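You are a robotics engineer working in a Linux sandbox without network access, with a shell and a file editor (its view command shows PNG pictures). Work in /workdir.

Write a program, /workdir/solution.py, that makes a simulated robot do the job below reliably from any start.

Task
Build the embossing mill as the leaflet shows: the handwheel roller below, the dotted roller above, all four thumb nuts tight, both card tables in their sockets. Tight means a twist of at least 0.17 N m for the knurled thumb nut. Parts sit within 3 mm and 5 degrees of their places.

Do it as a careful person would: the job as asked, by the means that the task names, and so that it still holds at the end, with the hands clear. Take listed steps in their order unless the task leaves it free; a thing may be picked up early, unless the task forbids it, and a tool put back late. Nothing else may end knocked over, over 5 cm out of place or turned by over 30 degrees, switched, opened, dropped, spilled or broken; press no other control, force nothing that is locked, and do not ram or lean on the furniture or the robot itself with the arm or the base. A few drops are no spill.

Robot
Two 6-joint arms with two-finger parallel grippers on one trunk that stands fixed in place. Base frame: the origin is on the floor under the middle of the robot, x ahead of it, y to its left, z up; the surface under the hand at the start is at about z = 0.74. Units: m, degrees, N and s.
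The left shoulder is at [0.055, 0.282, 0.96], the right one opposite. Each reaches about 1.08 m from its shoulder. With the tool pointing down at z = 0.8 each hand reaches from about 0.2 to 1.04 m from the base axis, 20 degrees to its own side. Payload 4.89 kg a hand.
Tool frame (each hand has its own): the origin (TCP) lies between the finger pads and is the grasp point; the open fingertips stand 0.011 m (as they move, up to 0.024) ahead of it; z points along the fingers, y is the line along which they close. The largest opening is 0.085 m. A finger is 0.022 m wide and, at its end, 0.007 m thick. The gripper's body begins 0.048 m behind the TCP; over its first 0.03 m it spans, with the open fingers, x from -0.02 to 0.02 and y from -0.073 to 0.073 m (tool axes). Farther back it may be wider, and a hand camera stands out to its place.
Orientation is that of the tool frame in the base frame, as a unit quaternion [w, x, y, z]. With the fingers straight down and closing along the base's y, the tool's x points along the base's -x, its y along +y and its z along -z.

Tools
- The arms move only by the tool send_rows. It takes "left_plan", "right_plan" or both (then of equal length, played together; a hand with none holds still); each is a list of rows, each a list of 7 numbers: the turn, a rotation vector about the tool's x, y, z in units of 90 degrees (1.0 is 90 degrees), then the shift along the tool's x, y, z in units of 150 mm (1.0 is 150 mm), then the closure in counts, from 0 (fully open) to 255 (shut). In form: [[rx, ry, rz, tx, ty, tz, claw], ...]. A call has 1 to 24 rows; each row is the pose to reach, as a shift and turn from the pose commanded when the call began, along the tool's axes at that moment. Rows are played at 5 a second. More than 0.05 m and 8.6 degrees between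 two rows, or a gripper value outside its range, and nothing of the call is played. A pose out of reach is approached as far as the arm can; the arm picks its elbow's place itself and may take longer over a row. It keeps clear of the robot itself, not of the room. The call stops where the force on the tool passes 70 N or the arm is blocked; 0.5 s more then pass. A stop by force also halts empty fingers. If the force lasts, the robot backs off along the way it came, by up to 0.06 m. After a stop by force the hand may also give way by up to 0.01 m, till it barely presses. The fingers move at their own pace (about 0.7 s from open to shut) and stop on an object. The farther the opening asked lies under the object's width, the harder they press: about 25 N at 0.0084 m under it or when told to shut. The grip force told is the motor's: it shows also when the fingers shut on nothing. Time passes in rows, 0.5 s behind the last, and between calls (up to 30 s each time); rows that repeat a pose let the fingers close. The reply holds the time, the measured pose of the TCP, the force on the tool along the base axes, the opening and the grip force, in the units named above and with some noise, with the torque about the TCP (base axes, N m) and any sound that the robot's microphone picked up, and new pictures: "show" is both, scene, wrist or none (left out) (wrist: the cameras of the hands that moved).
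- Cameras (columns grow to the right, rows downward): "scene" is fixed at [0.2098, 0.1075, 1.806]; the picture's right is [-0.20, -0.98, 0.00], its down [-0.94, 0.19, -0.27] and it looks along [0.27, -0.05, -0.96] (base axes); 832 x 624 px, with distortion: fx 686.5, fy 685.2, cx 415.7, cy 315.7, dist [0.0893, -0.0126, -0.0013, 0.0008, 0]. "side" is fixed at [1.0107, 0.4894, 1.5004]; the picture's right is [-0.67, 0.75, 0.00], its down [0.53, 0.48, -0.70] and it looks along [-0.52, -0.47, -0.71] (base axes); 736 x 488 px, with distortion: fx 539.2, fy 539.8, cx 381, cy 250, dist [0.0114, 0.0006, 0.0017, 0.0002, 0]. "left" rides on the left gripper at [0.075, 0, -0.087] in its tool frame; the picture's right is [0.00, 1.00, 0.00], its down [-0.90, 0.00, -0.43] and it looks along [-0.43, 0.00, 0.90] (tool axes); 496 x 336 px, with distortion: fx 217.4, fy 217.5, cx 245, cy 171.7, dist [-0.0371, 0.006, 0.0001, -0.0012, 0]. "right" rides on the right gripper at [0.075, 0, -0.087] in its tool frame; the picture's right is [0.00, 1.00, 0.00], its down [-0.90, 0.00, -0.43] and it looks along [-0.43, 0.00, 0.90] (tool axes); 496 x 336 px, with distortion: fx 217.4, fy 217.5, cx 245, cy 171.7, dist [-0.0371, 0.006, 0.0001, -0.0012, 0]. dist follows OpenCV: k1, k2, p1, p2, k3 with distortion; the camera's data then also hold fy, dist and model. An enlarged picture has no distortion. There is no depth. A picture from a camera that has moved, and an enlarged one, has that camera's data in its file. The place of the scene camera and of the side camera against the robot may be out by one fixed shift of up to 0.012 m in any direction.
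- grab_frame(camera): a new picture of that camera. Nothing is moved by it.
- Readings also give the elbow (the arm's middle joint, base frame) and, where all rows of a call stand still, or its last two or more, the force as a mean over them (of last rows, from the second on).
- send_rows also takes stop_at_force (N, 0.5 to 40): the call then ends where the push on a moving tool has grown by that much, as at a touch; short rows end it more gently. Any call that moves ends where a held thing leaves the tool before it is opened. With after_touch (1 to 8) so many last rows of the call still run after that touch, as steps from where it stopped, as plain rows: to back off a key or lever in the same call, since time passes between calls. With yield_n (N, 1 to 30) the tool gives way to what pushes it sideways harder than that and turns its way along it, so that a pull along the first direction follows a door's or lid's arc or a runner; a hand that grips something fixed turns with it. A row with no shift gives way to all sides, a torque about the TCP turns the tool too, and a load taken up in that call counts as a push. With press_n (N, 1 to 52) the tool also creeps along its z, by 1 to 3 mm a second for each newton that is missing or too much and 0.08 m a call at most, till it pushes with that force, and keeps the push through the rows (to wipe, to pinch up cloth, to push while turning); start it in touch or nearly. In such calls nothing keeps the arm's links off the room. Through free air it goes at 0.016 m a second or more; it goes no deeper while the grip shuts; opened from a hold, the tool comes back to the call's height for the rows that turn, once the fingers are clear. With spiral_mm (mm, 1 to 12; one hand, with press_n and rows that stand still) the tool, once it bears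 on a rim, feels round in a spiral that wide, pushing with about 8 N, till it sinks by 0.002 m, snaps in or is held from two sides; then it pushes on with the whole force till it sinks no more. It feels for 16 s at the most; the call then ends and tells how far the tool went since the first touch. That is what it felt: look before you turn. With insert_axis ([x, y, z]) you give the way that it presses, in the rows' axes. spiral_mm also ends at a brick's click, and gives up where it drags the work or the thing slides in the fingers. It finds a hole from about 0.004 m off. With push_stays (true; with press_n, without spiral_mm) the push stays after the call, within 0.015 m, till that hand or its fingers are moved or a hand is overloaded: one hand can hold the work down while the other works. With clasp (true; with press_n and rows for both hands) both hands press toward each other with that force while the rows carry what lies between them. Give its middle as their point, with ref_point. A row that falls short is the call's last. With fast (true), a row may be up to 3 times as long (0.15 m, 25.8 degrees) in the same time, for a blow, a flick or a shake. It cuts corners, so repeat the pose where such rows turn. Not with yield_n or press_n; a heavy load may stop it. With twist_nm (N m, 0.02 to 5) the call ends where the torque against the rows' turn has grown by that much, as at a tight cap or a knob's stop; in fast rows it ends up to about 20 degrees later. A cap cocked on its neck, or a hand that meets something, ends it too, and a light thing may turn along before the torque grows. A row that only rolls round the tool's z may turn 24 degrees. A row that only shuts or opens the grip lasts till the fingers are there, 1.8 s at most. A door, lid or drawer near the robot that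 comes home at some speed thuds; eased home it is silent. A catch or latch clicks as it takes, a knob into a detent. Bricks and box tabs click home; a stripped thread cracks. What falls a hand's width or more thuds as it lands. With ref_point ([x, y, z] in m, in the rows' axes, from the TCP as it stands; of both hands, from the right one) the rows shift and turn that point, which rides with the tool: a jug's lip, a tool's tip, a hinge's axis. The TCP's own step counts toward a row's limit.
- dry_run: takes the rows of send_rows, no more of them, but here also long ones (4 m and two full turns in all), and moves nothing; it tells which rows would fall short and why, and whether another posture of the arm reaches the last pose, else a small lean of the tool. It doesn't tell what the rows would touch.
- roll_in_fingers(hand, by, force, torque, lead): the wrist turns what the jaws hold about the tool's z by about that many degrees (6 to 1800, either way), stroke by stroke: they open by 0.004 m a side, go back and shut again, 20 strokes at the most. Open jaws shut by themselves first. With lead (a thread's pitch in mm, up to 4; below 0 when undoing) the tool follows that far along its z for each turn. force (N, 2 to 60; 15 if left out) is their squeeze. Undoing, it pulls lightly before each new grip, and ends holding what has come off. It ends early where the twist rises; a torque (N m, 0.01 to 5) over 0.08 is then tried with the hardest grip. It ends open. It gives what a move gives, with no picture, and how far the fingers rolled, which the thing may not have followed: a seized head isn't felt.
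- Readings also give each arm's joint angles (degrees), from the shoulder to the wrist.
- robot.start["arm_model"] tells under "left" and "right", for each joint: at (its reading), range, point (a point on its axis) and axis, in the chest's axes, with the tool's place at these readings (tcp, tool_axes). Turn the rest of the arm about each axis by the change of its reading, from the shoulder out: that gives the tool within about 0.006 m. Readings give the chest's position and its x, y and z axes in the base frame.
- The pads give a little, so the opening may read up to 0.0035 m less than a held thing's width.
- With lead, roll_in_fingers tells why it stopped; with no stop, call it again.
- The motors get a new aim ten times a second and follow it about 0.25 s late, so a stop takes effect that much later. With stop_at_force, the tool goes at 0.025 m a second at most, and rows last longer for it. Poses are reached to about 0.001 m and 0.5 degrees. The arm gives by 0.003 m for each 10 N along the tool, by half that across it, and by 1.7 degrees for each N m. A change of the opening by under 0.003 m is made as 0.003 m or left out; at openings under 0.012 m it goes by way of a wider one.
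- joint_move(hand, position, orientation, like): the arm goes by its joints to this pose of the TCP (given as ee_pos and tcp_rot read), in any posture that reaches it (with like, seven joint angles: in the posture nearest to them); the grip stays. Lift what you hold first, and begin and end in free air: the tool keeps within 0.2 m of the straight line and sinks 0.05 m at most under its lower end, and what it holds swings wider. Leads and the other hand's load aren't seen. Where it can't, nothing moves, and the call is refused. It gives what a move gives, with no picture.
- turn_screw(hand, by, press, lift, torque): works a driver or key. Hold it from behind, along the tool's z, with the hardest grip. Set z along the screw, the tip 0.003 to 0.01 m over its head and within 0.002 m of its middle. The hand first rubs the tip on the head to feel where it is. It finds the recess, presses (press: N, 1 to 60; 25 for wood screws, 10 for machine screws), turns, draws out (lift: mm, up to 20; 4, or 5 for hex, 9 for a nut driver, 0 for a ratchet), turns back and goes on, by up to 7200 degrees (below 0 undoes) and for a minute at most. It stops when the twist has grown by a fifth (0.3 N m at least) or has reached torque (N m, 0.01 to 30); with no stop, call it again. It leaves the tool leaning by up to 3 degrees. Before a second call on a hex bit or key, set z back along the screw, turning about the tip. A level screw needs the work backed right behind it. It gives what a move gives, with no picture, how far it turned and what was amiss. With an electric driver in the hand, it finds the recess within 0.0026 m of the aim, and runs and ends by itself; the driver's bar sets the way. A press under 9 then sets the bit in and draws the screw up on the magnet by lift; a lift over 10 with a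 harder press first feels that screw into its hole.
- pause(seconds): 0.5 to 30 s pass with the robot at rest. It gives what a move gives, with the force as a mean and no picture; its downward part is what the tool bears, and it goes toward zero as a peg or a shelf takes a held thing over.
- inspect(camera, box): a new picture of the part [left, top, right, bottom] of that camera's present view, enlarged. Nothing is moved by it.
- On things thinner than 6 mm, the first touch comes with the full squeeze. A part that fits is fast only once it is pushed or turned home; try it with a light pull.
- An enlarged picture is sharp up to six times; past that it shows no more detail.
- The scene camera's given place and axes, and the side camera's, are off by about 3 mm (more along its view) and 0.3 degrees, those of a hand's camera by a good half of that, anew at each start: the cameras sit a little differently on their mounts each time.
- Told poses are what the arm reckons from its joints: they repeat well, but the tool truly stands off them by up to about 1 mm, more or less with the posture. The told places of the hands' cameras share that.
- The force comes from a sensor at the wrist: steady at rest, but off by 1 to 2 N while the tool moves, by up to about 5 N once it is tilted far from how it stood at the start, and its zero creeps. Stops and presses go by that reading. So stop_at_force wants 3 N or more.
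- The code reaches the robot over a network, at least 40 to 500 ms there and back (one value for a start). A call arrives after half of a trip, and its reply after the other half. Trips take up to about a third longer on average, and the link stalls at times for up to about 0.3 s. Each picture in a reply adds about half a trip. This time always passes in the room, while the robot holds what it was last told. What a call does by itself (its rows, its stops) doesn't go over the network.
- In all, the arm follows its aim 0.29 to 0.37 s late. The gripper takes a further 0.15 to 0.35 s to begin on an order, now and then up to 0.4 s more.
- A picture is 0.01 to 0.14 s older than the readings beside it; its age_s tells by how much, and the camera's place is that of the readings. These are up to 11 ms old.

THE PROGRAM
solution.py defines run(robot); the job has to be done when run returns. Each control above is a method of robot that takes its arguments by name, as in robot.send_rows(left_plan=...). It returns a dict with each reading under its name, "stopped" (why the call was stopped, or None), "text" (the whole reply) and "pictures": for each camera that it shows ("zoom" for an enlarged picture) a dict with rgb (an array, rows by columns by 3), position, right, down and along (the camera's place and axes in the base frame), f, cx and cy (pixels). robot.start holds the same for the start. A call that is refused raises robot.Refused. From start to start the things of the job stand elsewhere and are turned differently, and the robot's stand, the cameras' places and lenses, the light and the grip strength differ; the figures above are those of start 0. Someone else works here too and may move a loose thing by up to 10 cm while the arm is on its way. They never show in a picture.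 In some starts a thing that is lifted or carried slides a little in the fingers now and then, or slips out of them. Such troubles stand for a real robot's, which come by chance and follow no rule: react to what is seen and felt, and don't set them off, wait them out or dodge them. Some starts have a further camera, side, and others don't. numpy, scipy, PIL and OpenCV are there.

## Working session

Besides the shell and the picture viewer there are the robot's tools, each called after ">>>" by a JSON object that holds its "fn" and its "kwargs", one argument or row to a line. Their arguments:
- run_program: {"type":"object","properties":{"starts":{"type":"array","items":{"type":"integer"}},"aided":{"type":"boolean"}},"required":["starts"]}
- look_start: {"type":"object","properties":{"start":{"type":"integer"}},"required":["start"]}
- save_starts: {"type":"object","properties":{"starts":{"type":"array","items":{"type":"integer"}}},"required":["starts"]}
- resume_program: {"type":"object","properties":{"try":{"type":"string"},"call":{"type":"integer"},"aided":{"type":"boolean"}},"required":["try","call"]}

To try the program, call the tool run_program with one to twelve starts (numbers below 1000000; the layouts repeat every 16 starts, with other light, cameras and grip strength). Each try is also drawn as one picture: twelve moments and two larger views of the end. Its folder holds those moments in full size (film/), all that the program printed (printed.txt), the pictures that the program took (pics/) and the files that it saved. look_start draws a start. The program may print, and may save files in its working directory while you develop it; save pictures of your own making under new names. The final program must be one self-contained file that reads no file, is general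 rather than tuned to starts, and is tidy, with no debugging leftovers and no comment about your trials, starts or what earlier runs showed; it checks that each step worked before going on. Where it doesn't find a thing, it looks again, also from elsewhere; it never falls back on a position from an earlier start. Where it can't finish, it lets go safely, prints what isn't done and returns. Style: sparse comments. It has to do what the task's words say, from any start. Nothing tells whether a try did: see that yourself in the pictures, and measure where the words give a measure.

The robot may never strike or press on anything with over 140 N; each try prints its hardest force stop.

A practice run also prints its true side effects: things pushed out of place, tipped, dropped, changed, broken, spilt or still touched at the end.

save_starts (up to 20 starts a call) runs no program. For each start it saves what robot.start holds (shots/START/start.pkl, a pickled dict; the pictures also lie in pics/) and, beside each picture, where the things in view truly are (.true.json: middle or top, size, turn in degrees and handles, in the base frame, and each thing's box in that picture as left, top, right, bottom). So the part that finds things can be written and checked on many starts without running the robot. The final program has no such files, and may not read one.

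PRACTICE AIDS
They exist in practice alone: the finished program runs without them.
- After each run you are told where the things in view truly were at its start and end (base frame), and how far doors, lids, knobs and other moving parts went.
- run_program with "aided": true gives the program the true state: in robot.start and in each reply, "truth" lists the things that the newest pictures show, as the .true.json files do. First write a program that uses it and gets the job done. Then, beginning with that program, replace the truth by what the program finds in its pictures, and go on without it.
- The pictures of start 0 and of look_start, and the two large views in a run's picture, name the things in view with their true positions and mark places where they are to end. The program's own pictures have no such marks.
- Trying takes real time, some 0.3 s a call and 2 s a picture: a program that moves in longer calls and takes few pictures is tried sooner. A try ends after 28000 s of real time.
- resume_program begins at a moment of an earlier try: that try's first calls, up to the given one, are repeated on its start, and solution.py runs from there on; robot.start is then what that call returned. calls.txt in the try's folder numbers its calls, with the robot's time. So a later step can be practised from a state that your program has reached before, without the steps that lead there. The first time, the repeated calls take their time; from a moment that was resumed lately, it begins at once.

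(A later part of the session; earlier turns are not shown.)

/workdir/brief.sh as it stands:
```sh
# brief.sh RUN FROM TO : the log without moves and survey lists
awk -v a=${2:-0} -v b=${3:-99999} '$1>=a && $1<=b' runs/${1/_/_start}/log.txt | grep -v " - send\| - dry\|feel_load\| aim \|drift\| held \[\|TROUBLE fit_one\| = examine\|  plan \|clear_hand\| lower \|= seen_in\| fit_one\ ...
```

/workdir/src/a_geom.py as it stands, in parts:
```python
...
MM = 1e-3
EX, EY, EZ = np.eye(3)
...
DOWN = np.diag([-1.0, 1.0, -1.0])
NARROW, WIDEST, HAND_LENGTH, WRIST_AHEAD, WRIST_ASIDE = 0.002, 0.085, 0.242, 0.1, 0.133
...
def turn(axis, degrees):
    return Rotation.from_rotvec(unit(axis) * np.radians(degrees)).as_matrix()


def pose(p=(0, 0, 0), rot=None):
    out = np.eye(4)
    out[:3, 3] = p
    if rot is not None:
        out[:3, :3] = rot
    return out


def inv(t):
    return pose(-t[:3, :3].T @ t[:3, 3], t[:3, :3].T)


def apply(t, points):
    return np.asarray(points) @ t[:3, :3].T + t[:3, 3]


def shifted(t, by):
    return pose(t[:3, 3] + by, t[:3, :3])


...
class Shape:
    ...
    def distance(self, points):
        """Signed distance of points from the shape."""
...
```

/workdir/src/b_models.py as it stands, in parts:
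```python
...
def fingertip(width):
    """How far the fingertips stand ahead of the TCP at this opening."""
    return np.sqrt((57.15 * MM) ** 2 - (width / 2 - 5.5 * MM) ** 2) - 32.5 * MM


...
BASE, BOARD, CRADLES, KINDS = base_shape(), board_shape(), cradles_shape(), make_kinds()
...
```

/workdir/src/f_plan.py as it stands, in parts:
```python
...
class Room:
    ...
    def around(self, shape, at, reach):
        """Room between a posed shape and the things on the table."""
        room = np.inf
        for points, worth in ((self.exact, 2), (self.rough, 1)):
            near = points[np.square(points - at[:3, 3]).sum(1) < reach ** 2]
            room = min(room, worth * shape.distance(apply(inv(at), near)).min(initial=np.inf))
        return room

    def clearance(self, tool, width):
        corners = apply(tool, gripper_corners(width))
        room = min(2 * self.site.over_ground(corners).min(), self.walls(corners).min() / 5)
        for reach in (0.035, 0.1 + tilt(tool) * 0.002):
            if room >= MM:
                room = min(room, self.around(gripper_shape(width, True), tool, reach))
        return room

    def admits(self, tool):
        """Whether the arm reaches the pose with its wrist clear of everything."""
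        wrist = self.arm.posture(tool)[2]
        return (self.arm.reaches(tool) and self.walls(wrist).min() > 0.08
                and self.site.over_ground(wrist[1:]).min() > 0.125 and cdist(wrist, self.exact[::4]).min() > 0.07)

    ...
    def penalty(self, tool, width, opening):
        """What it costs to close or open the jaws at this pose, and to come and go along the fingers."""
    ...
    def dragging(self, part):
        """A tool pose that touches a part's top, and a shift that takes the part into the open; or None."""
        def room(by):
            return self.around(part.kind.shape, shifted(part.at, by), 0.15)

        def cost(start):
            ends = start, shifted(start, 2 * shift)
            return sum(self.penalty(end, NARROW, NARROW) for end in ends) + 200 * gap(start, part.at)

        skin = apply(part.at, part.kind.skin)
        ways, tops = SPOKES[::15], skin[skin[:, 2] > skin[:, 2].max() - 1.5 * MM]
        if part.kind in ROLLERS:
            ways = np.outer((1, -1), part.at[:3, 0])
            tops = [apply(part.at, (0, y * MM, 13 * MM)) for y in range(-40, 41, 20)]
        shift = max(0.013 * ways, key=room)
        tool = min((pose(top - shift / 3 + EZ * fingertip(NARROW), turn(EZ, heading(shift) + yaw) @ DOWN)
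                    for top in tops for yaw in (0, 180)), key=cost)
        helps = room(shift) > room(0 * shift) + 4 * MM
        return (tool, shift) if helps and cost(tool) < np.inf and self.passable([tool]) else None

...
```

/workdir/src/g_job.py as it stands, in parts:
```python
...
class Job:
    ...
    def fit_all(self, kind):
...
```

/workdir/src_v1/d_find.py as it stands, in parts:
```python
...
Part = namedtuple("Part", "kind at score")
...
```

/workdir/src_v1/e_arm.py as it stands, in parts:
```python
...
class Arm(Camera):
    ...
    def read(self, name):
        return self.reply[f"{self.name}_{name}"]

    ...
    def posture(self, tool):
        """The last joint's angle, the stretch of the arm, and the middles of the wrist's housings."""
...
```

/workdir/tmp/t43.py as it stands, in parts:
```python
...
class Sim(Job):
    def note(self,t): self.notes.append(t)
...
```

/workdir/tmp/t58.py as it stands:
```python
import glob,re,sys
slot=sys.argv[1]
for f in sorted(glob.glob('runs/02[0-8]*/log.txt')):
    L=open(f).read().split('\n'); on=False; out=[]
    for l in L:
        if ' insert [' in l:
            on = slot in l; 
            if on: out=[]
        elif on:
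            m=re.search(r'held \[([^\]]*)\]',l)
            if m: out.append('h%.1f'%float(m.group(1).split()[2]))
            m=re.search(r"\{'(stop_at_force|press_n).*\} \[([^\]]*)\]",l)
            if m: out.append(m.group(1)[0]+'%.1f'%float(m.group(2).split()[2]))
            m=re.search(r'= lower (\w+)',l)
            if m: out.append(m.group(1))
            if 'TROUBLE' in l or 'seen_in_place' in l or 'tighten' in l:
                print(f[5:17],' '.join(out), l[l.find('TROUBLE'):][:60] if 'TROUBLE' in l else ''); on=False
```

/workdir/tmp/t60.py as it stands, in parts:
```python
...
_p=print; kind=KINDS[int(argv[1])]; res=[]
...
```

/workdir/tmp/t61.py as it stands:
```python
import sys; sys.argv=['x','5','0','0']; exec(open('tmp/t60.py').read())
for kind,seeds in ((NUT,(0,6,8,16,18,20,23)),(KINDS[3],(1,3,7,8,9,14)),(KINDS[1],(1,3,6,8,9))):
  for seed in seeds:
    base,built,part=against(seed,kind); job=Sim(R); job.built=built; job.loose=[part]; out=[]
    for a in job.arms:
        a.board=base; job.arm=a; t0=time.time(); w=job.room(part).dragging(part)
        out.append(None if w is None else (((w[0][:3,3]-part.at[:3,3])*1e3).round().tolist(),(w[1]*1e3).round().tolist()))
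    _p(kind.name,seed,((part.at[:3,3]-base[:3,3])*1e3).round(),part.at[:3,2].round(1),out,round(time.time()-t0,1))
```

```bash
cd /workdir; for r in 281 283 284; do echo == $r; n=$(grep -n "MIXED\|no drag" runs/031_start$r/log.txt | tail -1 | cut -d: -f2 | awk '{print $1}'); [ $r = 284 ] && n=$(grep "lay_down" runs/031_start284/log.txt | tail -1 | awk '{print $1}'); ./brief.sh 031_$r $n $((n+110)) 150 | grep -v "fit settled\|identified\|search" | head -40; done
```

```text
== 281
 157 328 MIXED
 157 328 survey
 166 337 examine <handwheel roller [ -0.3 110.3 15.3] z[-2.4 0.1 57.3] h178.1 s0.47>
 171 376 = plan None cpu 4.4
 171 376 set_down_free <handwheel roller [ -1.6 109.1 16.7] z[-3. 0.1 57.2] h178.2 s0.57> 0.0000
 171 376 = plan None cpu 4.6
 171 376 = set_down_free False cpu 4.8
 172 394 examine <handwheel roller [ -3.1 110. 17.2] z[-3. 0.1 57.2] h178.3 s0.57>
 177 401 = plan None cpu 5.0
 177 401 set_down_free <handwheel roller [ -2. 109.1 17. ] z[-3.2 0.1 57.2] h178.1 s0.50> 0.0000
 177 401 = plan None cpu 5.5
 177 401 = set_down_free False cpu 5.7
 178 422 examine <handwheel roller [ -0.4 108.1 16.5] z[-3.3 0.1 57.2] h178.0 s0.50>
 183 428 drag_free <handwheel roller [ -1.8 109.1 16.6] z[-3.2 0.1 57.2] h178.3 s0.56>
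 183 428 = drag_free False cpu 0.4
 184 437 examine <handwheel roller [ -3.3 110. 17.1] z[-3.2 0.1 57.2] h178.4 s0.56>
 189 444 drag_free <handwheel roller [ -1.7 109.2 16.5] z[-3.1 0.1 57.2] h178.2 s0.55>
 189 444 = drag_free False cpu 0.5
 189 444 move_aside <bearing cap [ 34.3 173.1 8.9] z[-2.2 -1.1 57.2] h-163.1 s0.65>
 190 454 examine <bearing cap [ 36. 172.1 8.4] z[-2.2 -1.2 57.2] h-163.2 s0.65>
 195 460 set_down_free <bearing cap [ 34. 172.9 8.5] z[-0. -0. 57.3] h-163.2 s0.68>
 196 460 = plan <cost 7 w20/36 at[-0. 0. 21.5] tilt0 goal [-100. 280. 12.] z[-0. -0. 57.3] h-90.1> cpu 1.3
 196 460 pick <bearing cap [ 34. 172.9 8.5] z[-0. -0. 57.3] h-163.2 s0.68> <cost 7 w20/36 at[-0. 0. 21.5] tilt0 goal [-100. 280. 12.] z[-0. -0. 57.3] 
 199 474 fit pick s0.87 d[0.5 0.3 0.8] a0.0
 205 485 lay_down [-100. 280. 12.] z[-0. -0. 57.3] h-90.1
 210 496 = set_down_free True cpu 4.7
 210 496 examine <handwheel roller [ -3.6 109.3 18.9] z[-3.3 0.1 57.2] h178.2 s0.55>
 216 504 = plan None cpu 4.5
 216 504 set_down_free <handwheel roller [ -1.8 109.3 16.9] z[-3.2 0.1 57.2] h178.2 s0.57> 0.0000
 216 504 = plan None cpu 4.7
 216 504 = set_down_free False cpu 5.0
 217 522 examine <handwheel roller [ -3.4 110.2 17.3] z[-3.2 0.1 57.2] h178.3 s0.57>
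 222 529 = plan None cpu 4.8
 222 529 set_down_free <handwheel roller [ -2.1 109.1 16.7] z[-2.6 0.1 57.2] h178.2 s0.53> 0.0000
 222 529 = plan None cpu 4.8
 222 529 = set_down_free False cpu 5.0
 223 548 examine <handwheel roller [ -0.5 108.2 16.3] z[-2.6 0.1 57.2] h178.1 s0.53>
 228 554 drag_free <handwheel roller [ -1.5 109.2 17.2] z[-2.8 0.1 57.2] h178.2 s0.57>
 228 554 = drag_free False cpu 0.4
 229 564 examine <handwheel roller [ -3.1 110.1 17.6] z[-2.7 0.1 57.2] h178.3 s0.57>
== 283
 189 409 MIXED
 189 409 survey
 198 417 examine <handwheel roller [ -2.6 104.6 15.1] z[-2.2 0.1 57.3] h177.1 s0.46>
 203 454 = plan None cpu 3.9
 203 454 set_down_free <handwheel roller [ -2.9 104.5 15.7] z[-3.1 0.2 57.2] h177.4 s0.56> 0.0000
 203 454 = plan None cpu 3.9
 203 454 = set_down_free False cpu 4.2
 204 470 examine <handwheel roller [ -1.6 105.2 16.6] z[-3.1 0.1 57.2] h177.4 s0.56>
 209 477 = plan None cpu 4.7
 209 477 set_down_free <handwheel roller [ -2.6 104.7 16.1] z[-3. 0.1 57.2] h177.4 s0.52> 0.0000
 209 477 = plan None cpu 4.3
 209 477 = set_down_free False cpu 4.5
 210 495 examine <handwheel roller [ -3.9 104.1 15.2] z[-3. 0.2 57.2] h177.5 s0.52>
 215 500 drag_free <handwheel roller [ -3. 104.5 15.9] z[-3.6 0.2 57.2] h177.3 s0.54>
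 215 500 = drag_free False cpu 0.5
 216 510 examine <handwheel roller [ -1.7 105.2 16.8] z[-3.6 0.2 57.2] h177.3 s0.54>
 221 516 drag_free <handwheel roller [ -2.9 104.5 16.3] z[-3.6 0.2 57.2] h177.4 s0.52>
 221 516 = drag_free False cpu 0.4
 221 516 move_aside <dotted roller [-142.1 116.9 24.9] z[-0. -0.6 57.3] h89.6 s0.56>
 222 526 examine <dotted roller [-143.5 116.1 24. ] z[-0. -0.5 57.3] h89.7 s0.56>
 227 533 set_down_free <dotted roller [-144.7 115.1 25.7] z[ 0. 0.2 57.3] h89.9 s0.63>
 228 533 = plan <cost -16 w26/42 at[ 0. 0. 16.2] tilt0 goal [-145. -115. 30.] z[-0. -0. 57.3] h-90.0> cpu 0.4
 228 533 pick <dotted roller [-144.7 115.1 25.7] z[ 0. 0.2 57.3] h89.9 s0.63> <cost -16 w26/42 at[ 0. 0. 16.2] tilt0 goal [-145. -115. 30.] z[-0. -0. 
 231 543 fit pick s0.65 d[ 0. -0.3 0.3] a0.1
 238 559 lay_down [-145. -115. 30.] z[-0. -0. 57.3] h-90.0
 243 569 = set_down_free True cpu 1.2
 243 569 examine <handwheel roller [ -2.1 104.7 16.4] z[-3.8 0.2 57.2] h177.4 s0.52>
 249 577 = plan None cpu 3.7
 249 577 set_down_free <handwheel roller [ -2.6 104.6 16.6] z[-3. 0.2 57.2] h177.4 s0.54> 0.0000
 249 577 = plan None cpu 3.3
 249 577 = set_down_free False cpu 3.6
 250 593 examine <handwheel roller [ -1.3 105.3 17.4] z[-3. 0.1 57.2] h177.3 s0.54>
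 255 599 = plan None cpu 5.6
 255 599 set_down_free <handwheel roller [ -2.5 104.7 16.7] z[-2.6 0.1 57.2] h177.5 s0.55> 0.0000
 255 599 = plan None cpu 5.3
 255 599 = set_down_free False cpu 5.6
 256 619 examine <handwheel roller [ -3.9 104. 15.8] z[-2.6 0.1 57.2] h177.5 s0.55>
 261 625 drag_free <handwheel roller [ -2.9 104.4 16.3] z[-3.2 0.2 57.2] h177.4 s0.54>
 261 625 = drag_free False cpu 0.4
 262 634 examine <handwheel roller [ -1.6 105.1 17.1] z[-3.2 0.1 57.2] h177.3 s0.54>
== 284
 338 763 lay_down [ 20. 118.9 17. ] z[-0. 0. 57.3] h0.0
 343 774 examine <dotted roller [ 20.4 118.4 12.7] z[ 0.2 0.3 57.3] h0.2 s1.00>
 349 780 drag_free <dotted roller [ 20.5 111.7 12.9] z[ 0.6 -0.1 57.3] h-179.8 s0.64>
 349 780 = drag_free False cpu 0.3
 350 788 examine <dotted roller [ 21.2 110.9 13.4] z[ 0.6 -0. 57.3] h-179.9 s0.64>
 355 795 drag_free <dotted roller [ 20.6 111.8 12.9] z[ 0.6 -0. 57.3] h-179.9 s0.63>
 355 795 = drag_free False cpu 0.3
 355 795 survey
 364 803 examine <dotted roller [ 19.7 113.4 14.3] z[-3.4 -0. 57.2] h180.0 s0.53>
 369 837 = plan None cpu 3.1
 369 837 set_down_free <dotted roller [ 20.7 111.7 12.3] z[ 0.2 -0.1 57.3] h-179.8 s0.66> 0.0000
 369 837 = plan None cpu 3.0
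 369 837 = set_down_free False cpu 3.1
 370 850 examine <dotted roller [ 21.4 110.9 12.8] z[ 0.3 -0. 57.3] h-179.9 s0.66>
 375 856 = plan None cpu 4.4
 375 856 set_down_free <dotted roller [ 20.8 111.9 13. ] z[ 0.6 -0. 57.3] h-179.9 s0.65> 0.0000
 375 856 = plan None cpu 4.4
 375 856 = set_down_free False cpu 4.6
 376 873 examine <dotted roller [ 20.1 112.7 12.4] z[ 0.6 -0.1 57.3] h-179.9 s0.65>
 381 879 drag_free <dotted roller [ 20.6 111.6 12.7] z[ 0.5 -0.1 57.3] h-179.9 s0.66>
 381 879 = drag_free False cpu 0.5
 382 886 examine <dotted roller [ 21.3 110.8 13.2] z[ 0.6 -0.1 57.3] h180.0 s0.66>
 387 892 drag_free <dotted roller [ 20.4 111.8 12.8] z[ 0.6 -0. 57.3] h-179.8 s0.63>
 387 892 = drag_free False cpu 0.4
 398 913 survey
 406 913 examine <dotted roller [ 19.5 113.1 12.6] z[ 1.4 -0. 57.3] h-179.3 s1.00>
 411 946 = plan None cpu 3.6
 411 946 set_down_free <dotted roller [ 20.5 111.7 12.4] z[ 0.2 -0.1 57.3] h-179.9 s0.65> 0.0000
 411 946 = plan None cpu 3.5
 411 946 = set_down_free False cpu 3.7
 412 960 examine <dotted roller [ 21.2 110.9 13. ] z[ 0.2 -0.1 57.3] h-180.0 s0.65>
 417 966 = plan None cpu 4.6
 417 966 set_down_free <dotted roller [ 20.7 111.9 12.8] z[ 0.6 -0. 57.3] h-179.9 s0.63> 0.0000
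 417 966 = plan None cpu 4.7
 417 966 = set_down_free False cpu 4.9
 418 984 examine <dotted roller [ 20. 112.6 12.2] z[ 0.5 -0.1 57.3] h-179.8 s0.63>
 423 990 drag_free <dotted roller [ 20.6 111.8 12.5] z[ 0.4 -0.1 57.3] h-179.9 s0.66>
 423 990 = drag_free False cpu 0.5
 424 998 examine <dotted roller [ 21.3 111.1 13. ] z[ 0.4 -0. 57.3] h-180.0 s0.66>
 429 1004 drag_free <dotted roller [ 20.6 111.7 12.8] z[ 0.5 -0. 57.3] h-180.0 s0.65>
```

```bash
cd /workdir && cat > tmp/t62.py <<'E'
import sys; sys.argv=['x','5','0','0']; exec(open('tmp/t60.py').read())
for bx,by,kind,p,h,tl in ((.532,.04,KINDS[3],(20.6,111.7,12.8),180,0),(.482,-.01,KINDS[1],(-1.8,109.1,16.6),178.3,-3.2),(.482,.04,KINDS[1],(-2.9,104.5,16.3),177.4,-3.2)):
    base=pose((bx,by,.749)); job=Sim(R); job.built=[(k,s) for k in KINDS[:KINDS.index(kind)] for s in k.slots]
    part=Part(kind,base@pose(np.array(p)*MM,turn(EZ,h-90)@turn(EX,tl)),.6); job.loose=[part]
    for a in job.arms:
        a.board=base; job.arm=a; room=job.room(part); shift=.013*EY
        _p(kind.name,a.name,'room',[round(room.around(kind.shape,shifted(part.at,k*shift),.15)*1e3,1) for k in (-1,0,1)],room.dragging(part) is not None)
        for y in (-40,0,40):
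          for yaw in (0,180):
            t=pose(apply(part.at,(0,y*MM,13*MM))-shift/3+EZ*fingertip(NARROW),turn(EZ,90+yaw)@DOWN)
            _p('  ',y,yaw,room.admits(t),round(a.posture(t)[0]),round(room.clearance(t,NARROW)*1e3,1),[round(room.penalty(shifted(t,k*shift),NARROW,NARROW),1) for k in (0,2)])
E
OMP_NUM_THREADS=1 timeout 300 python3 tmp/t62.py | cut -c1-160| head -50
```

```text
thumb nut 0 of 0
dotted roller left room [np.float64(-4.6), np.float64(16.3), np.float64(16.4)] False
   -40 0 True -104 13.4 [np.float64(0.0), np.float64(0.0)]
   -40 180 True 76 13.4 [np.float64(0.0), np.float64(0.0)]
   0 0 True -105 20.5 [np.float64(0.0), np.float64(0.0)]
   0 180 True 75 20.5 [np.float64(0.0), np.float64(0.0)]
   40 0 True -106 25.8 [np.float64(0.0), np.float64(0.0)]
   40 180 True 74 25.8 [np.float64(0.0), np.float64(0.0)]
dotted roller right room [np.float64(-4.6), np.float64(16.3), np.float64(16.4)] False
   -40 0 True -53 13.4 [np.float64(0.0), np.float64(0.0)]
   -40 180 True 127 13.4 [np.float64(0.0), np.float64(0.0)]
   0 0 True -51 20.5 [np.float64(0.0), np.float64(0.0)]
   0 180 True 129 20.5 [np.float64(0.0), np.float64(0.0)]
   40 0 True -49 25.8 [np.float64(0.0), np.float64(0.0)]
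   40 180 True 131 25.8 [np.float64(0.0), np.float64(0.0)]
handwheel roller left room [np.float64(-11.1), np.float64(0.0), np.float64(-0.1)] False
   -40 0 True -112 18.1 [np.float64(0.0), np.float64(0.0)]
   -40 180 True 68 18.1 [np.float64(0.0), np.float64(0.0)]
   0 0 True -113 24.9 [np.float64(0.0), np.float64(0.0)]
   0 180 True 67 24.9 [np.float64(0.0), np.float64(0.0)]
   40 0 True -115 25.9 [np.float64(0.0), np.float64(0.0)]
   40 180 True 65 25.9 [np.float64(0.0), np.float64(0.0)]
handwheel roller right room [np.float64(-11.1), np.float64(0.0), np.float64(-0.1)] False
   -40 0 True -53 18.1 [np.float64(0.0), np.float64(0.0)]
   -40 180 True 127 18.1 [np.float64(0.0), np.float64(0.0)]
   0 0 True -51 24.9 [np.float64(0.0), np.float64(0.0)]
   0 180 True 129 24.9 [np.float64(0.0), np.float64(0.0)]
   40 0 True -48 25.9 [np.float64(0.0), np.float64(0.0)]
   40 180 True 132 25.9 [np.float64(0.0), np.float64(0.0)]
handwheel roller left room [np.float64(-20.2), np.float64(-0.6), np.float64(-0.6)] False
   -40 0 True -107 12.8 [np.float64(0.0), np.float64(0.0)]
   -40 180 True 73 12.8 [np.float64(0.0), np.float64(0.0)]
   0 0 True -108 16.4 [np.float64(0.0), np.float64(0.0)]
   0 180 True 72 16.4 [np.float64(0.0), np.float64(0.0)]
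   40 0 True -110 20.0 [np.float64(0.0), np.float64(0.0)]
   40 180 True 70 20.0 [np.float64(0.0), np.float64(0.0)]
handwheel roller right room [np.float64(-20.2), np.float64(-0.6), np.float64(-0.6)] False
   -40 0 True -50 12.8 [np.float64(0.0), np.float64(0.0)]
   -40 180 True 130 12.8 [np.float64(0.0), np.float64(0.0)]
   0 0 True -48 16.4 [np.float64(0.0), np.float64(0.0)]
   0 180 True 132 16.4 [np.float64(0.0), np.float64(0.0)]
   40 0 True -45 20.0 [np.float64(0.0), np.float64(0.0)]
   40 180 True 135 20.0 [np.float64(0.0), np.float64(0.0)]
```

```bash
cd /workdir && python3 - <<'E'
def sub(f,a,b):
    s=open(f).read(); assert s.count(a)==1,(f,a,s.count(a)); open(f,'w').write(s.replace(a,b))
sub('src/f_plan.py','''        def room(by):
            return self.around(part.kind.shape, shifted(part.at, by), 0.15)
''','''        def crowding(by):
            return np.exp(-part.kind.shape.distance(apply(inv(shifted(part.at, by)), things)) / (5 * MM)).sum()
''')
sub('src/f_plan.py','''        skin = apply(part.at, part.kind.skin)
        ways''','''        skin, things = apply(part.at, part.kind.skin), np.vstack([self.exact, self.rough])
        ways''')
sub('src/f_plan.py','shift = max(0.013 * ways, key=room)','shift = min(0.013 * ways, key=crowding)')
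sub('src/f_plan.py','helps = room(shift) > room(0 * shift) + 4 * MM','helps = crowding(shift) < 0.8 * crowding(0)')
E
cat > tmp/t62.py <<'E'
import sys; sys.argv=['x','5','0','0']; exec(open('tmp/t60.py').read())
for bx,by,kind,p,h,tl in ((.532,.04,KINDS[3],(20.6,111.7,12.8),180,0),(.482,-.01,KINDS[1],(-1.8,109.1,16.6),178.3,-3.2),(.482,.04,KINDS[1],(-2.9,104.5,16.3),177.4,-3.2),(.482,.04,KINDS[3],(-28,105,13),179,0),(.482,.04,KINDS[3],(-145,115,26),90,0),(.482,.04,KINDS[3],(-143,116,24.5),90,0),(.482,.04,KINDS[1],(-145,-115,26),90,0),(.582,.04,KINDS[3],(-116,0,13),90,0),(.582,.04,KINDS[3],(-175,0,13),90,0),(.582,.04,KINDS[3],(78,0,13),90,0),(.582,.04,KINDS[3],(0,-127,13),0,0)):
    base=pose((bx,by,.749)); job=Sim(R); job.built=[(k,s) for k in KINDS[:KINDS.index(kind)] for s in k.slots]
    part=Part(kind,base@pose(np.array(p)*MM,turn(EZ,h-90)@turn(EX,tl)),.6); job.loose=[part]; out=[]
    for a in job.arms:
        a.board=base; job.arm=a; w=job.room(part).dragging(part); out.append(None if w is None else (w[1]*1e3).round().tolist())
    job.notes=[]; job.search=lambda k,t:(job.note('T'),setattr(job,'doubts',[]),job.notes.count('T')>1 and 1/0); print=lambda *a:None
    try: job.fit_all(kind); end='ok'
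    except (Trouble,ZeroDivisionError) as e: end='FAIL'
    _p(kind.name,p,out,end,job.notes,flush=True)
E
export OMP_NUM_THREADS=1; (timeout 400 python3 tmp/t62.py | cut -c1-160| head -50) & (timeout 300 python3 tmp/t61.py | cut -c1-160| head -9; timeout 250 python3 tmp/t60.py 3 16 30 v; ) > tmp/o3.txt 2>&1; wait; cat tmp/o3.txt
```

```text
thumb nut 0 of 0
dotted roller (20.6, 111.7, 12.8) [[0.0, 13.0, 0.0], [0.0, 13.0, 0.0]] ok ['drag']
handwheel roller (-1.8, 109.1, 16.6) [[0.0, 13.0, 0.0], [0.0, 13.0, 0.0]] ok ['drag']
handwheel roller (-2.9, 104.5, 16.3) [[1.0, 13.0, 0.0], [1.0, 13.0, 0.0]] ok ['drag']
dotted roller (-28, 105, 13) [[0.0, 13.0, 0.0], [0.0, 13.0, 0.0]] ok ['drag']
dotted roller (-145, 115, 26) [None, None] ok []
dotted roller (-143, 116, 24.5) [None, None] ok []
handwheel roller (-145, -115, 26) [None, None] ok []
dotted roller (-116, 0, 13) [[13.0, 0.0, 0.0], [13.0, 0.0, 0.0]] ok []
dotted roller (-175, 0, 13) [[-13.0, -0.0, -0.0], [-13.0, -0.0, -0.0]] ok []
dotted roller (78, 0, 13) [[13.0, 0.0, 0.0], [13.0, 0.0, 0.0]] FAIL ['drag', 'T', 'T']
dotted roller (0, -127, 13) [[0.0, -13.0, 0.0], [0.0, -13.0, 0.0]] ok ['lay:dotte']
thumb nut 0 of 0
thumb nut 0 [-78. -13.   9.] [ 0.  -0.6  0.8] [([-2.0, 2.0, 35.0], [-13.0, 0.0, 0.0]), ([-2.0, 2.0, 35.0], [-13.0, 0.0, 0.0])] 0.8
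thumb nut 6 [  21. -117.    9.] [ 0.6 -0.   0.8] [None, None] 0.5
thumb nut 8 [  -7. -101.    6.] [-0.  0. -1.] [None, None] 0.3
thumb nut 16 [-45. 103.   9.] [ 0.6 -0.   0.8] [([-2.0, 2.0, 35.0], [0.0, 13.0, 0.0]), ([-2.0, 2.0, 35.0], [0.0, 13.0, 0.0])] 0.7
thumb nut 18 [-78. -17.  11.] [ 0. -1.  0.] [([1.0, 0.0, 35.0], [-13.0, 0.0, 0.0]), ([1.0, 0.0, 35.0], [-13.0, 0.0, 0.0])] 2.1
thumb nut 20 [-80.  48.   9.] [0.  0.6 0.8] [([-2.0, -2.0, 35.0], [-13.0, 0.0, 0.0]), ([-2.0, -2.0, 35.0], [-13.0, 0.0, 0.0])] 1.0
thumb nut 23 [-36. -96.  11.] [-0.1 -1.   0. ] [None, None] 1.3
dotted roller 1 [-82.   9.  13.] [0. 0. 1.] [([4.0, 0.0, 37.0], [-13.0, -0.0, 0.0]), ([4.0, 0.0, 37.0], [-13.0, -0.0, 0.0])] 0.6
16 [0.582 0.04 ] ok [ -57. -132.   13.] up [0. 0. 1.] h4  2s
17 [0.632 0.09 ] ok [-83.  14.  13.] up [0. 0. 1.] h86 drag 33s
18 [0.682 0.04 ] ok [   8. -175.   13.] up [0. 0. 1.] h79  1s
19 [0.582 0.04 ] ok [-168.  -26.   13.] up [0. 0. 1.] h-158  2s
20 [0.682 0.04 ] ok [ -51. -127.   13.] up [0. 0. 1.] h1  3s
21 [0.532 0.09 ] ok [-178.  -58.   13.] up [0. 0. 1.] h-43  1s
22 [0.632 0.04 ] ok [  59. -126.   13.] up [0. 0. 1.] h3  2s
23 [0.482 0.04 ] ok [-201.  -42.   13.] up [0. 0. 1.] h-35  1s
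24 [0.532 0.04 ] ok [   8. -129.   13.] up [-0.  0.  1.] h179  7s
25 [ 0.582 -0.01 ] ok [-82.  37.  13.] up [0. 0. 1.] h-90 drag 48s
26 [0.682 0.04 ] ok [-83.  -6.  13.] up [0. 0. 1.] h-87 drag 42s
27 [0.482 0.04 ] ok [  35. -125.   13.] up [0. 0. 1.] h2  3s
28 [0.632 0.09 ] ok [ -20. -172.   13.] up [-0.  0.  1.] h108  0s
29 [ 0.682 -0.01 ] ok [-200.   58.   13.] up [-0.  0.  1.] h137  1s
dotted roller 14 of 14
```

```bash
cd /workdir; for r in 280 284; do echo == $r; n=$(grep "MIXED" runs/031_start$r/log.txt | head -1 | awk '{print $1}'); awk -v a=$n '$1>=a+20 && $1<=a+75' runs/031_start$r/log.txt | grep -v "fit settled\|identified\|search\|feel_load\| aim \|drift\|  plan " | sed 's/  */ /g' | cut -c1-190 | awk '/drag_free </{on=1} on' | head -28; done; sed -i 's/runs\/02\[0-8\]\*/runs\/031*/' tmp/t58.py; python3 tmp/t58.py "0. 64."; python3 tmp/t58.py "0. 38."
```

```text
== 280
 181 431 drag_free <handwheel roller [-80.4 -38.7 17.5] z[-0.2 3.7 57.2] h92.4 s0.52>
 181 431 = drag_free False cpu 0.5
 182 442 - send l 18 [228.5 519.7 348.1] z[ -0.1 -0.5 -57.3] h90.1 w84.8 g0 [-0.4 0.2 0. ] 
 182 442 examine <handwheel roller [-80.4 -39.9 18.2] z[-0.1 3.7 57.2] h92.4 s0.52>
 184 446 - send r 13 [-13.3 -40.9 161.2] z[-16.8 -0. -54.8] h90.1 w85.2 g0 [-0.3 0.1 1.5] 
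 186 448 - send r 6 [-106.3 -41.5 174.5] z[ 17.5 -0.2 -54.6] h90.1 w85.2 g0 [-0.9 0.9 -0.3] 
 187 448 = examine <handwheel roller [-80.2 -38.7 17.1] z[-0.1 3.2 57.2] h92.6 s0.54> cpu 4.9
 187 448 drag_free <handwheel roller [-80.2 -38.7 17.1] z[-0.1 3.2 57.2] h92.6 s0.54>
 187 448 = drag_free False cpu 0.4
 187 448 move_aside <thumb nut [-119. 3.1 7.9] z[-2.9 -4.9 57. ] h90.1 s0.60>
 187 448 examine <thumb nut [-119. 3.1 7.9] z[-2.9 -4.9 57. ] h90.1 s0.60>
 189 456 - send r 6 [-51.8 2.8 151.3] z[-16.8 0.1 -54.8] h89.6 w85.2 g0 [-0.5 0.1 1. ] 
 191 459 - send r 6 [-145.4 1.6 164.4] z[ 17.9 0. -54.4] h90.3 w85.2 g0 [-1.2 0.3 -0.3] 
 192 459 = examine <thumb nut [-118.8 4.3 6.8] z[ 0. 0. 57.3] h90.0 s0.57> cpu 4.3
 192 459 set_down_free <thumb nut [-118.8 4.3 6.8] z[ 0. 0. 57.3] h90.0 s0.57>
 193 459 = plan <cost 2 w22/38 at[-0. 0. 20.9] tilt0 goal [-140. 280. 10.5] z[ 0. 0. 57.3] h90.0> cpu 0.8
 193 459 pick <thumb nut [-118.8 4.3 6.8] z[ 0. 0. 57.3] h90.0 s0.57> <cost 2 w22/38 at[-0. 0. 20.9] tilt0 goal [-140. 280. 10.5] z[ 0. 0. 57.3] h90.0>
 194 470 - send r 4 [-119. 4.1 118.3] z[ -0.2 0.3 -57.3] h89.8 w85.2 g0 [-0.5 0.6 0.5] 
 195 472 - send r 3 [-119. 4.5 72.1] z[ 0.3 -0.2 -57.3] h90.2 w37.6 g0 [-0.5 0.3 0.4] 
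 196 472 fit pick s0.75 d[-0. -0.5 0.1] a0.0
 197 475 - send r 10 {'stop_at_force': 6} [-118.9 4.4 28.3] z[ -0.4 0.2 -57.3] h90.2 w37.6 g0 [-0.2 0.3 0.5] 
 198 477 - send r 1 [-118.9 4.4 28.3] z[ -0.4 0.2 -57.3] h89.6 w21.6 g21 [-0.5 0.7 0.5] 
 199 479 - send r 5 {'stop_at_force': 18} [-118.5 4.3 42.9] z[ -0.4 0.2 -57.3] h89.6 w21.6 g21 [-0.9 0.2 -0.4] 
 200 481 - send r 5 [-118.7 4.3 135. ] z[ -0.4 0.2 -57.3] h89.6 w21.6 g22 [-0.6 0.3 -0.7] 
 201 483 - send r 8 [-142.3 280.7 134.1] z[ -0. -0.3 -57.3] h90.2 w21.6 g21 [-0.8 0.3 -0.1] 
 202 483 held [-0.6 0.8 21.5] [ 0. -179.8 0. ]
 202 483 lay_down [-140. 280. 10.5] z[ 0. 0. 57.3] h90.0
 203 485 - send r 2 [-140. 279.3 134.9] z[ 0.4 0.3 -57.3] h90.2 w21.6 g21 [-0.7 0.4 -0.1] 
== 284
 184 423 drag_free <handwheel roller [-79.3 -20.8 16.6] z[-0.1 3.6 57.2] h92.7 s0.54>
 185 423 - dry right hand would fall short: row 24 (row 24: joint 6 at its end (1 is at the shoulder); short by 0.007 m and 39.0 degrees; another
 185 423 = drag_free False cpu 0.5
 186 433 - send r 15 [ 229.1 -379.6 351. ] z[ -0. 0.3 -57.3] h90.3 w85.3 g0 [-0.1 0.5 0.5] 
 186 433 examine <handwheel roller [-79.8 -20.2 16. ] z[-0.2 3.6 57.2] h92.7 s0.54>
 188 437 - send l 17 [-10.5 -21.2 157.4] z[-16.8 0.1 -54.8] h90.4 w85.3 g0 [-0.1 0. -1. ] 
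 190 440 - send l 6 [-106.1 -19.3 172.4] z[ 17.8 0.1 -54.5] h90.2 w85.3 g0 [0.3 0.4 0.2] 
 191 440 = examine <handwheel roller [-79.2 -20.5 16.8] z[-0.2 3.6 57.2] h92.7 s0.57> cpu 5.4
 191 440 drag_free <handwheel roller [-79.2 -20.5 16.8] z[-0.2 3.6 57.2] h92.7 s0.57>
 193 451 - send l 20 [-78.7 -19.6 136. ] z[ 2.1 0.1 -57.3] h-64.4 w2.0 g0 [-1.3 0. -0.2] 
 194 452 - send l 4 [-74.5 -19.9 131.5] z[ 0.1 0.1 -57.3] h-87.4 w2.0 g0 [-0.6 0.2 0.1] 
 195 454 - send l 5 [-75.1 -19.9 61.8] z[ 0.1 0.1 -57.3] h-87.3 w2.0 g0 [-0.1 0.3 0.2] 
 196 457 - send l 15 {'stop_at_force': 3} [-75.2 -19.2 53.1] z[ -0.5 0. -57.3] h-87.3 w2.0 g0 [-0.3 0.4 0.6] stopped in row 13 (left hand): the force on the tool changed by as much as was as
 197 461 - send l 14 {'press_n': 5} [-100.8 -20.4 53.1] z[ -0.1 0.1 -57.3] h-87.3 w2.0 g0 [0.8 1.1 4.7] 
 198 464 - send l 12 [-101.9 -20.3 71.2] z[ -0.5 0. -57.3] h-87.3 w2.0 g0 [ 0.1 0.1 -0.6] 
 198 464 = drag_free True cpu 0.7
 198 464 fit_one handwheel roller 0.0000
 198 464 examine <handwheel roller [-92.2 -21.1 16.8] z[-0.2 3.6 57.2] h92.7 s0.57>
 200 466 - send l 3 [-101.9 -20.5 118.5] z[ -0.2 -0.2 -57.3] h-87.3 w85.3 g0 [-0.2 0.2 -0.9] 
 201 471 - send l 20 [-33.9 -20.8 154.2] z[-14.8 0.2 -55.3] h67.7 w85.3 g0 [-0.6 -0.7 -0.8] 
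 202 472 - send l 4 [-24.1 -21.2 159.1] z[-16.8 0.2 -54.8] h90.2 w85.3 g0 [ 0. 0.3 -0.8] 
 204 475 - send l 6 [-118.6 -20.7 173.1] z[ 17.9 0.2 -54.4] h90.1 w85.3 g0 [0.5 0.2 0.7] 
 205 475 = examine <handwheel roller [-92.2 -20.8 16.8] z[ 0. 3.8 57.2] h89.7 s0.53> cpu 4.8
 206 475 = plan <cost 14 w26/35 at[ 0. -10. 20.2] tilt0 goal [ 0.1 0.2 38. ] z[-0. 0. 57.3] h90.0> cpu 10.2
 206 475 pick <handwheel roller [-92.2 -20.8 16.8] z[ 0. 3.8 57.2] h89.7 s0.53> <cost 14 w26/35 at[ 0. -10. 20.2] tilt0 goal [ 0.1 0.2 38. ] z[-0. 0. 57.3] h90.0>
 207 494 - send l 13 [-91.8 -26.4 118.7] z[ -0. -4. -57.2] h179.7 w85.3 g0 [-0.2 -0.2 0.5] 
 208 496 - send l 2 [-92.6 -26.5 82.3] z[ -0.2 -3.7 -57.2] h179.9 w35.2 g0 [0.1 0.1 0.5] 
 209 496 fit pick s0.57 d[-0.2 1.4 -0.3] a0.0
031_start280 h24.0 h23.9 s81.5 True 
031_start280 h20.2 h20.2 s60.1 True 
031_start284 h21.1 h21.1 s59.7 True 
```

```bash
cd /workdir && grep -n "insert \[ *-\?0\. *-\?0\. *64" -B22 -A48 runs/031_start280/log.txt | sed 's/  */ /g' | cut -c1-200 | grep -v "= feel\|feel_load$" | tail -62
```

```text
771- 517 1309 = drag_free True cpu 0.5
772- 517 1309 fit_one dotted roller 0.0000
773- 517 1309 examine <dotted roller [-20.9 129.6 13. ] z[ 0.6 0. 57.3] h-179.9 s0.63>
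774- 519 1312 - send l 3 [-20.8 138.5 118.6] z[ 0.2 -0. -57.3] h-179.8 w85.2 g0 [-0.1 0.3 0.1] 
775- 520 1315 - send l 13 [ 47.4 130.4 156. ] z[-17. -0.2 -54.7] h90.0 w85.2 g0 [ 0. -0.1 0. ] 
776- 522 1318 - send l 6 [-47.7 129.5 168.4] z[ 17.8 0.1 -54.5] h90.2 w85.2 g0 [-0.4 -0.7 0.7] 
777- 523 1318 identified <dotted roller [-20.5 125.2 13.2] z[ 0.8 0. 57.3] h179.9 s0.60>
778- 523 1318 = examine <dotted roller [-20.5 125.2 13.2] z[ 0.8 0. 57.3] h179.9 s0.60> cpu 3.5
779- 523 1318 plan dotted roller [-20.5 125.2 13.2] z[ 0.8 0. 57.3] h179.9 . . 0.0000
780- 524 1318 = plan <cost 11 w26/42 at[ 0. 34.2 15.6] tilt15 goal [-0.2 0. 64. ] z[-0. 0. 57.3] h90.0> cpu 5.3
781- 524 1318 pick <dotted roller [-20.5 125.2 13.2] z[ 0.8 0. 57.3] h179.9 s0.60> <cost 11 w26/42 at[ 0. 34.2 15.6] tilt15 goal [-0.2 0. 64. ] z[-0. 0. 57.3] h90.0>
782- 525 1328 - send l 3 [-65.7 124.9 120.6] z[ 14.3 0.2 -55.5] h90.1 w85.2 g0 [-0.1 -0.6 0.6] 
783- 526 1330 - send l 3 [-66.3 125.1 72.9] z[ 13.7 -0.3 -55.6] h89.7 w41.6 g0 [-0.2 -0.7 0.3] 
784- 527 1330 fit pick s0.60 d[-0.3 -0.2 0.5] a0.2
785- 528 1334 - send l 10 {'stop_at_force': 6} [-54. 124.8 30.1] z[ 14.1 -0.2 -55.5] h90.2 w41.6 g0 [ 0. -0.5 0.6] 
786- 529 1336 - send l 1 [-54. 124.8 30.2] z[ 14.1 -0.2 -55.5] h90.2 w25.6 g22 [-0.1 -0.5 0.9] 
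787- 530 1338 - send l 5 {'stop_at_force': 18} [-54.1 125.3 44.7] z[ 14.2 -0.1 -55.5] h90.2 w25.6 g22 [-0.4 -0.7 -3.6] 
788: 530 1338 insert [ 0. 0. 64.]
789- 531 1340 - send l 5 [-54.6 125.5 137.3] z[ 14.1 -0.1 -55.5] h90.2 w25.6 g22 [ 0. -0.7 -3.7] 
790- 532 1343 - send l 13 [ 0.4 33. 135.8] z[ 0.2 -14.6 -55.4] h0.1 w25.6 g22 [ 0.3 0.1 -3. ] 
791- 532 1343 aim [ 0. 0. 64.]
793- 533 1343 fit feel_load s0.45 d[-0.4 0.3 0.9] a0.7
794- 533 1343 fit feel_load s0.45 d[-0.6 0.9 2.7] a1.8
795- 533 1343 fit feel_load s0.45 d[-0.5 0.8 2.7] a1.7
796- 533 1343 fit feel_load s0.45 d[-0.6 0.9 2.7] a1.8
798- 533 1343 held [-27.8 -0.3 24. ] [-119.5 -119.8 15. ]
799- 534 1343 = aim [ 0.4 32.9 80.5] z[ 0. -14.1 -55.5] h0.1 cpu 0.5
800- 534 1343 drift [0.1 0.1] 0.0 [0.77, 277.46]
801- 535 1346 - send l 5 [ 0.1 32.8 98.5] z[ 0.2 -14.2 -55.5] h0.1 w25.6 g22 [-0.4 -0.1 -2.8] 
802- 535 1346 aim [ 0. 0. 64.]
804- 536 1346 fit feel_load s0.55 d[0.3 0.2 1.7] a0.5
805- 536 1346 fit feel_load s0.53 d[0.1 0.5 2.8] a1.2
806- 536 1346 fit feel_load s0.54 d[0.1 0.4 2.8] a1.2
807- 536 1346 fit feel_load s0.53 d[0.2 0.4 2.8] a1.1
809- 536 1346 held [-27.7 -0. 23.9] [-120. -119.9 14.5]
810- 537 1346 = aim [ 0.4 32.7 81. ] z[ 0. -13.6 -55.7] h0.0 cpu 0.5
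811- 537 1346 drift [0.3 0.1] 0.04 [0.72, 210.78]
812- 538 1349 - send l 2 [ 0.2 32.8 96.5] z[ 0. -13.5 -55.7] h0.2 w25.6 g22 [ 0.1 0.1 -2.7] 
813- 538 1349 lower [ 0.4 32.7 81. ] z[ 0. -13.6 -55.7] h0.0 3
814- 539 1353 - send l 17 {'stop_at_force': 4} [ 0.6 32.4 81.5] z[ 0. -13.9 -55.6] h0.1 w25.6 g22 [-0.1 -0.2 -1.1] 
815- 539 1353 = lower True cpu 0.0
816- 540 1355 - send l 1 [ 0.6 32.3 81.6] z[ 0. -13.9 -55.6] h0.1 w35.2 g0 [0.4 0. 0.7] 
817- 541 1356 - send l 4 [ 0.3 41.2 114.8] z[ 0. -13.9 -55.6] h0.1 w35.2 g0 [ 0.4 -0.2 0.8] 
818- 542 1358 - send l 2 [ 0.4 41.1 132.7] z[ 0. -13.9 -55.6] h0.1 w35.2 g0 [ 0.4 -0.5 0.4] 
819- 543 1359 - send l 2 [ 0.3 41.1 132.6] z[ 0. -13.9 -55.6] h0.1 w35.2 g0 [ 0.7 -0.4 0.4] 
820- 543 1359 seen_in_place dotted roller [ 0. 0. 64.]
821- 544 1359 fit settled s0.59 d[-0. 0.5 1.9] a1.2
822- 544 1359 fit settled s0.59 d[-0. 0.5 -1. ] a1.2
823- 544 1359 fit settled s0.58 d[-0. 0.4 -1.1] a1.2
824- 544 1359 fit settled s0.59 d[-0. 0.5 -1. ] a1.2
825- 544 1359 = seen_in_place True cpu 0.4
826- 544 1359 examine <thumb nut [-196.2 161.7 5.9] z[ 2.4 1.4 57.2] h90.2 s0.62>
827- 546 1365 - send l 19 [-148.3 210. 149.4] z[-11.9 -11.7 -54.8] h134.9 w85.2 g0 [0.8 0.1 0.1] 
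828- 548 1368 - send l 6 [-214.9 143. 162.5] z[ 12.7 12.3 -54.5] h134.9 w85.2 g0 [ 0.2 -0.5 -0.2] 
829- 549 1368 identified <thumb nut [-195.3 161.9 6.6] z[ 2.7 1.5 57.2] h27.9 s0.64>
830- 549 1368 = examine <thumb nut [-195.3 161.9 6.6] z[ 2.7 1.5 57.2] h27.9 s0.64> cpu 3.9
831- 549 1368 drag_free <thumb nut [-195.3 161.9 6.6] z[ 2.7 1.5 57.2] h27.9 s0.64>
832- 551 1376 - send l 8 [-197. 169.1 130.7] z[ -0.2 -0. -57.3] h-179.6 w2.9 g0 [ 0.1 -0.5 0.5] 
833- 552 1378 - send l 6 [-197.6 168.6 44.7] z[ -0.2 -0. -57.3] h-179.8 w2.9 g0 [-0.1 0.2 0.1] 
834- 553 1381 - send l 15 {'stop_at_force': 3} [-197. 168.7 37.1] z[ -0.2 -0. -57.3] h179.7 w2.3 g0 [ 0.3 -0.2 1. ] stopped in row 10 (left hand): the force on the tool changed by as much as was asked
835- 554 1386 - send l 14 {'press_n': 5} [-197.3 194.2 36.6] z[ 0.3 -0. -57.3] h179.7 w1.2 g2 [0. 0.2 2.5] 
836- 555 1389 - send l 12 [-197.4 194.4 56. ] z[ 0.3 0.1 -57.3] h179.7 w2.9 g0 [ 0.1 -0.5 0.1] 
```

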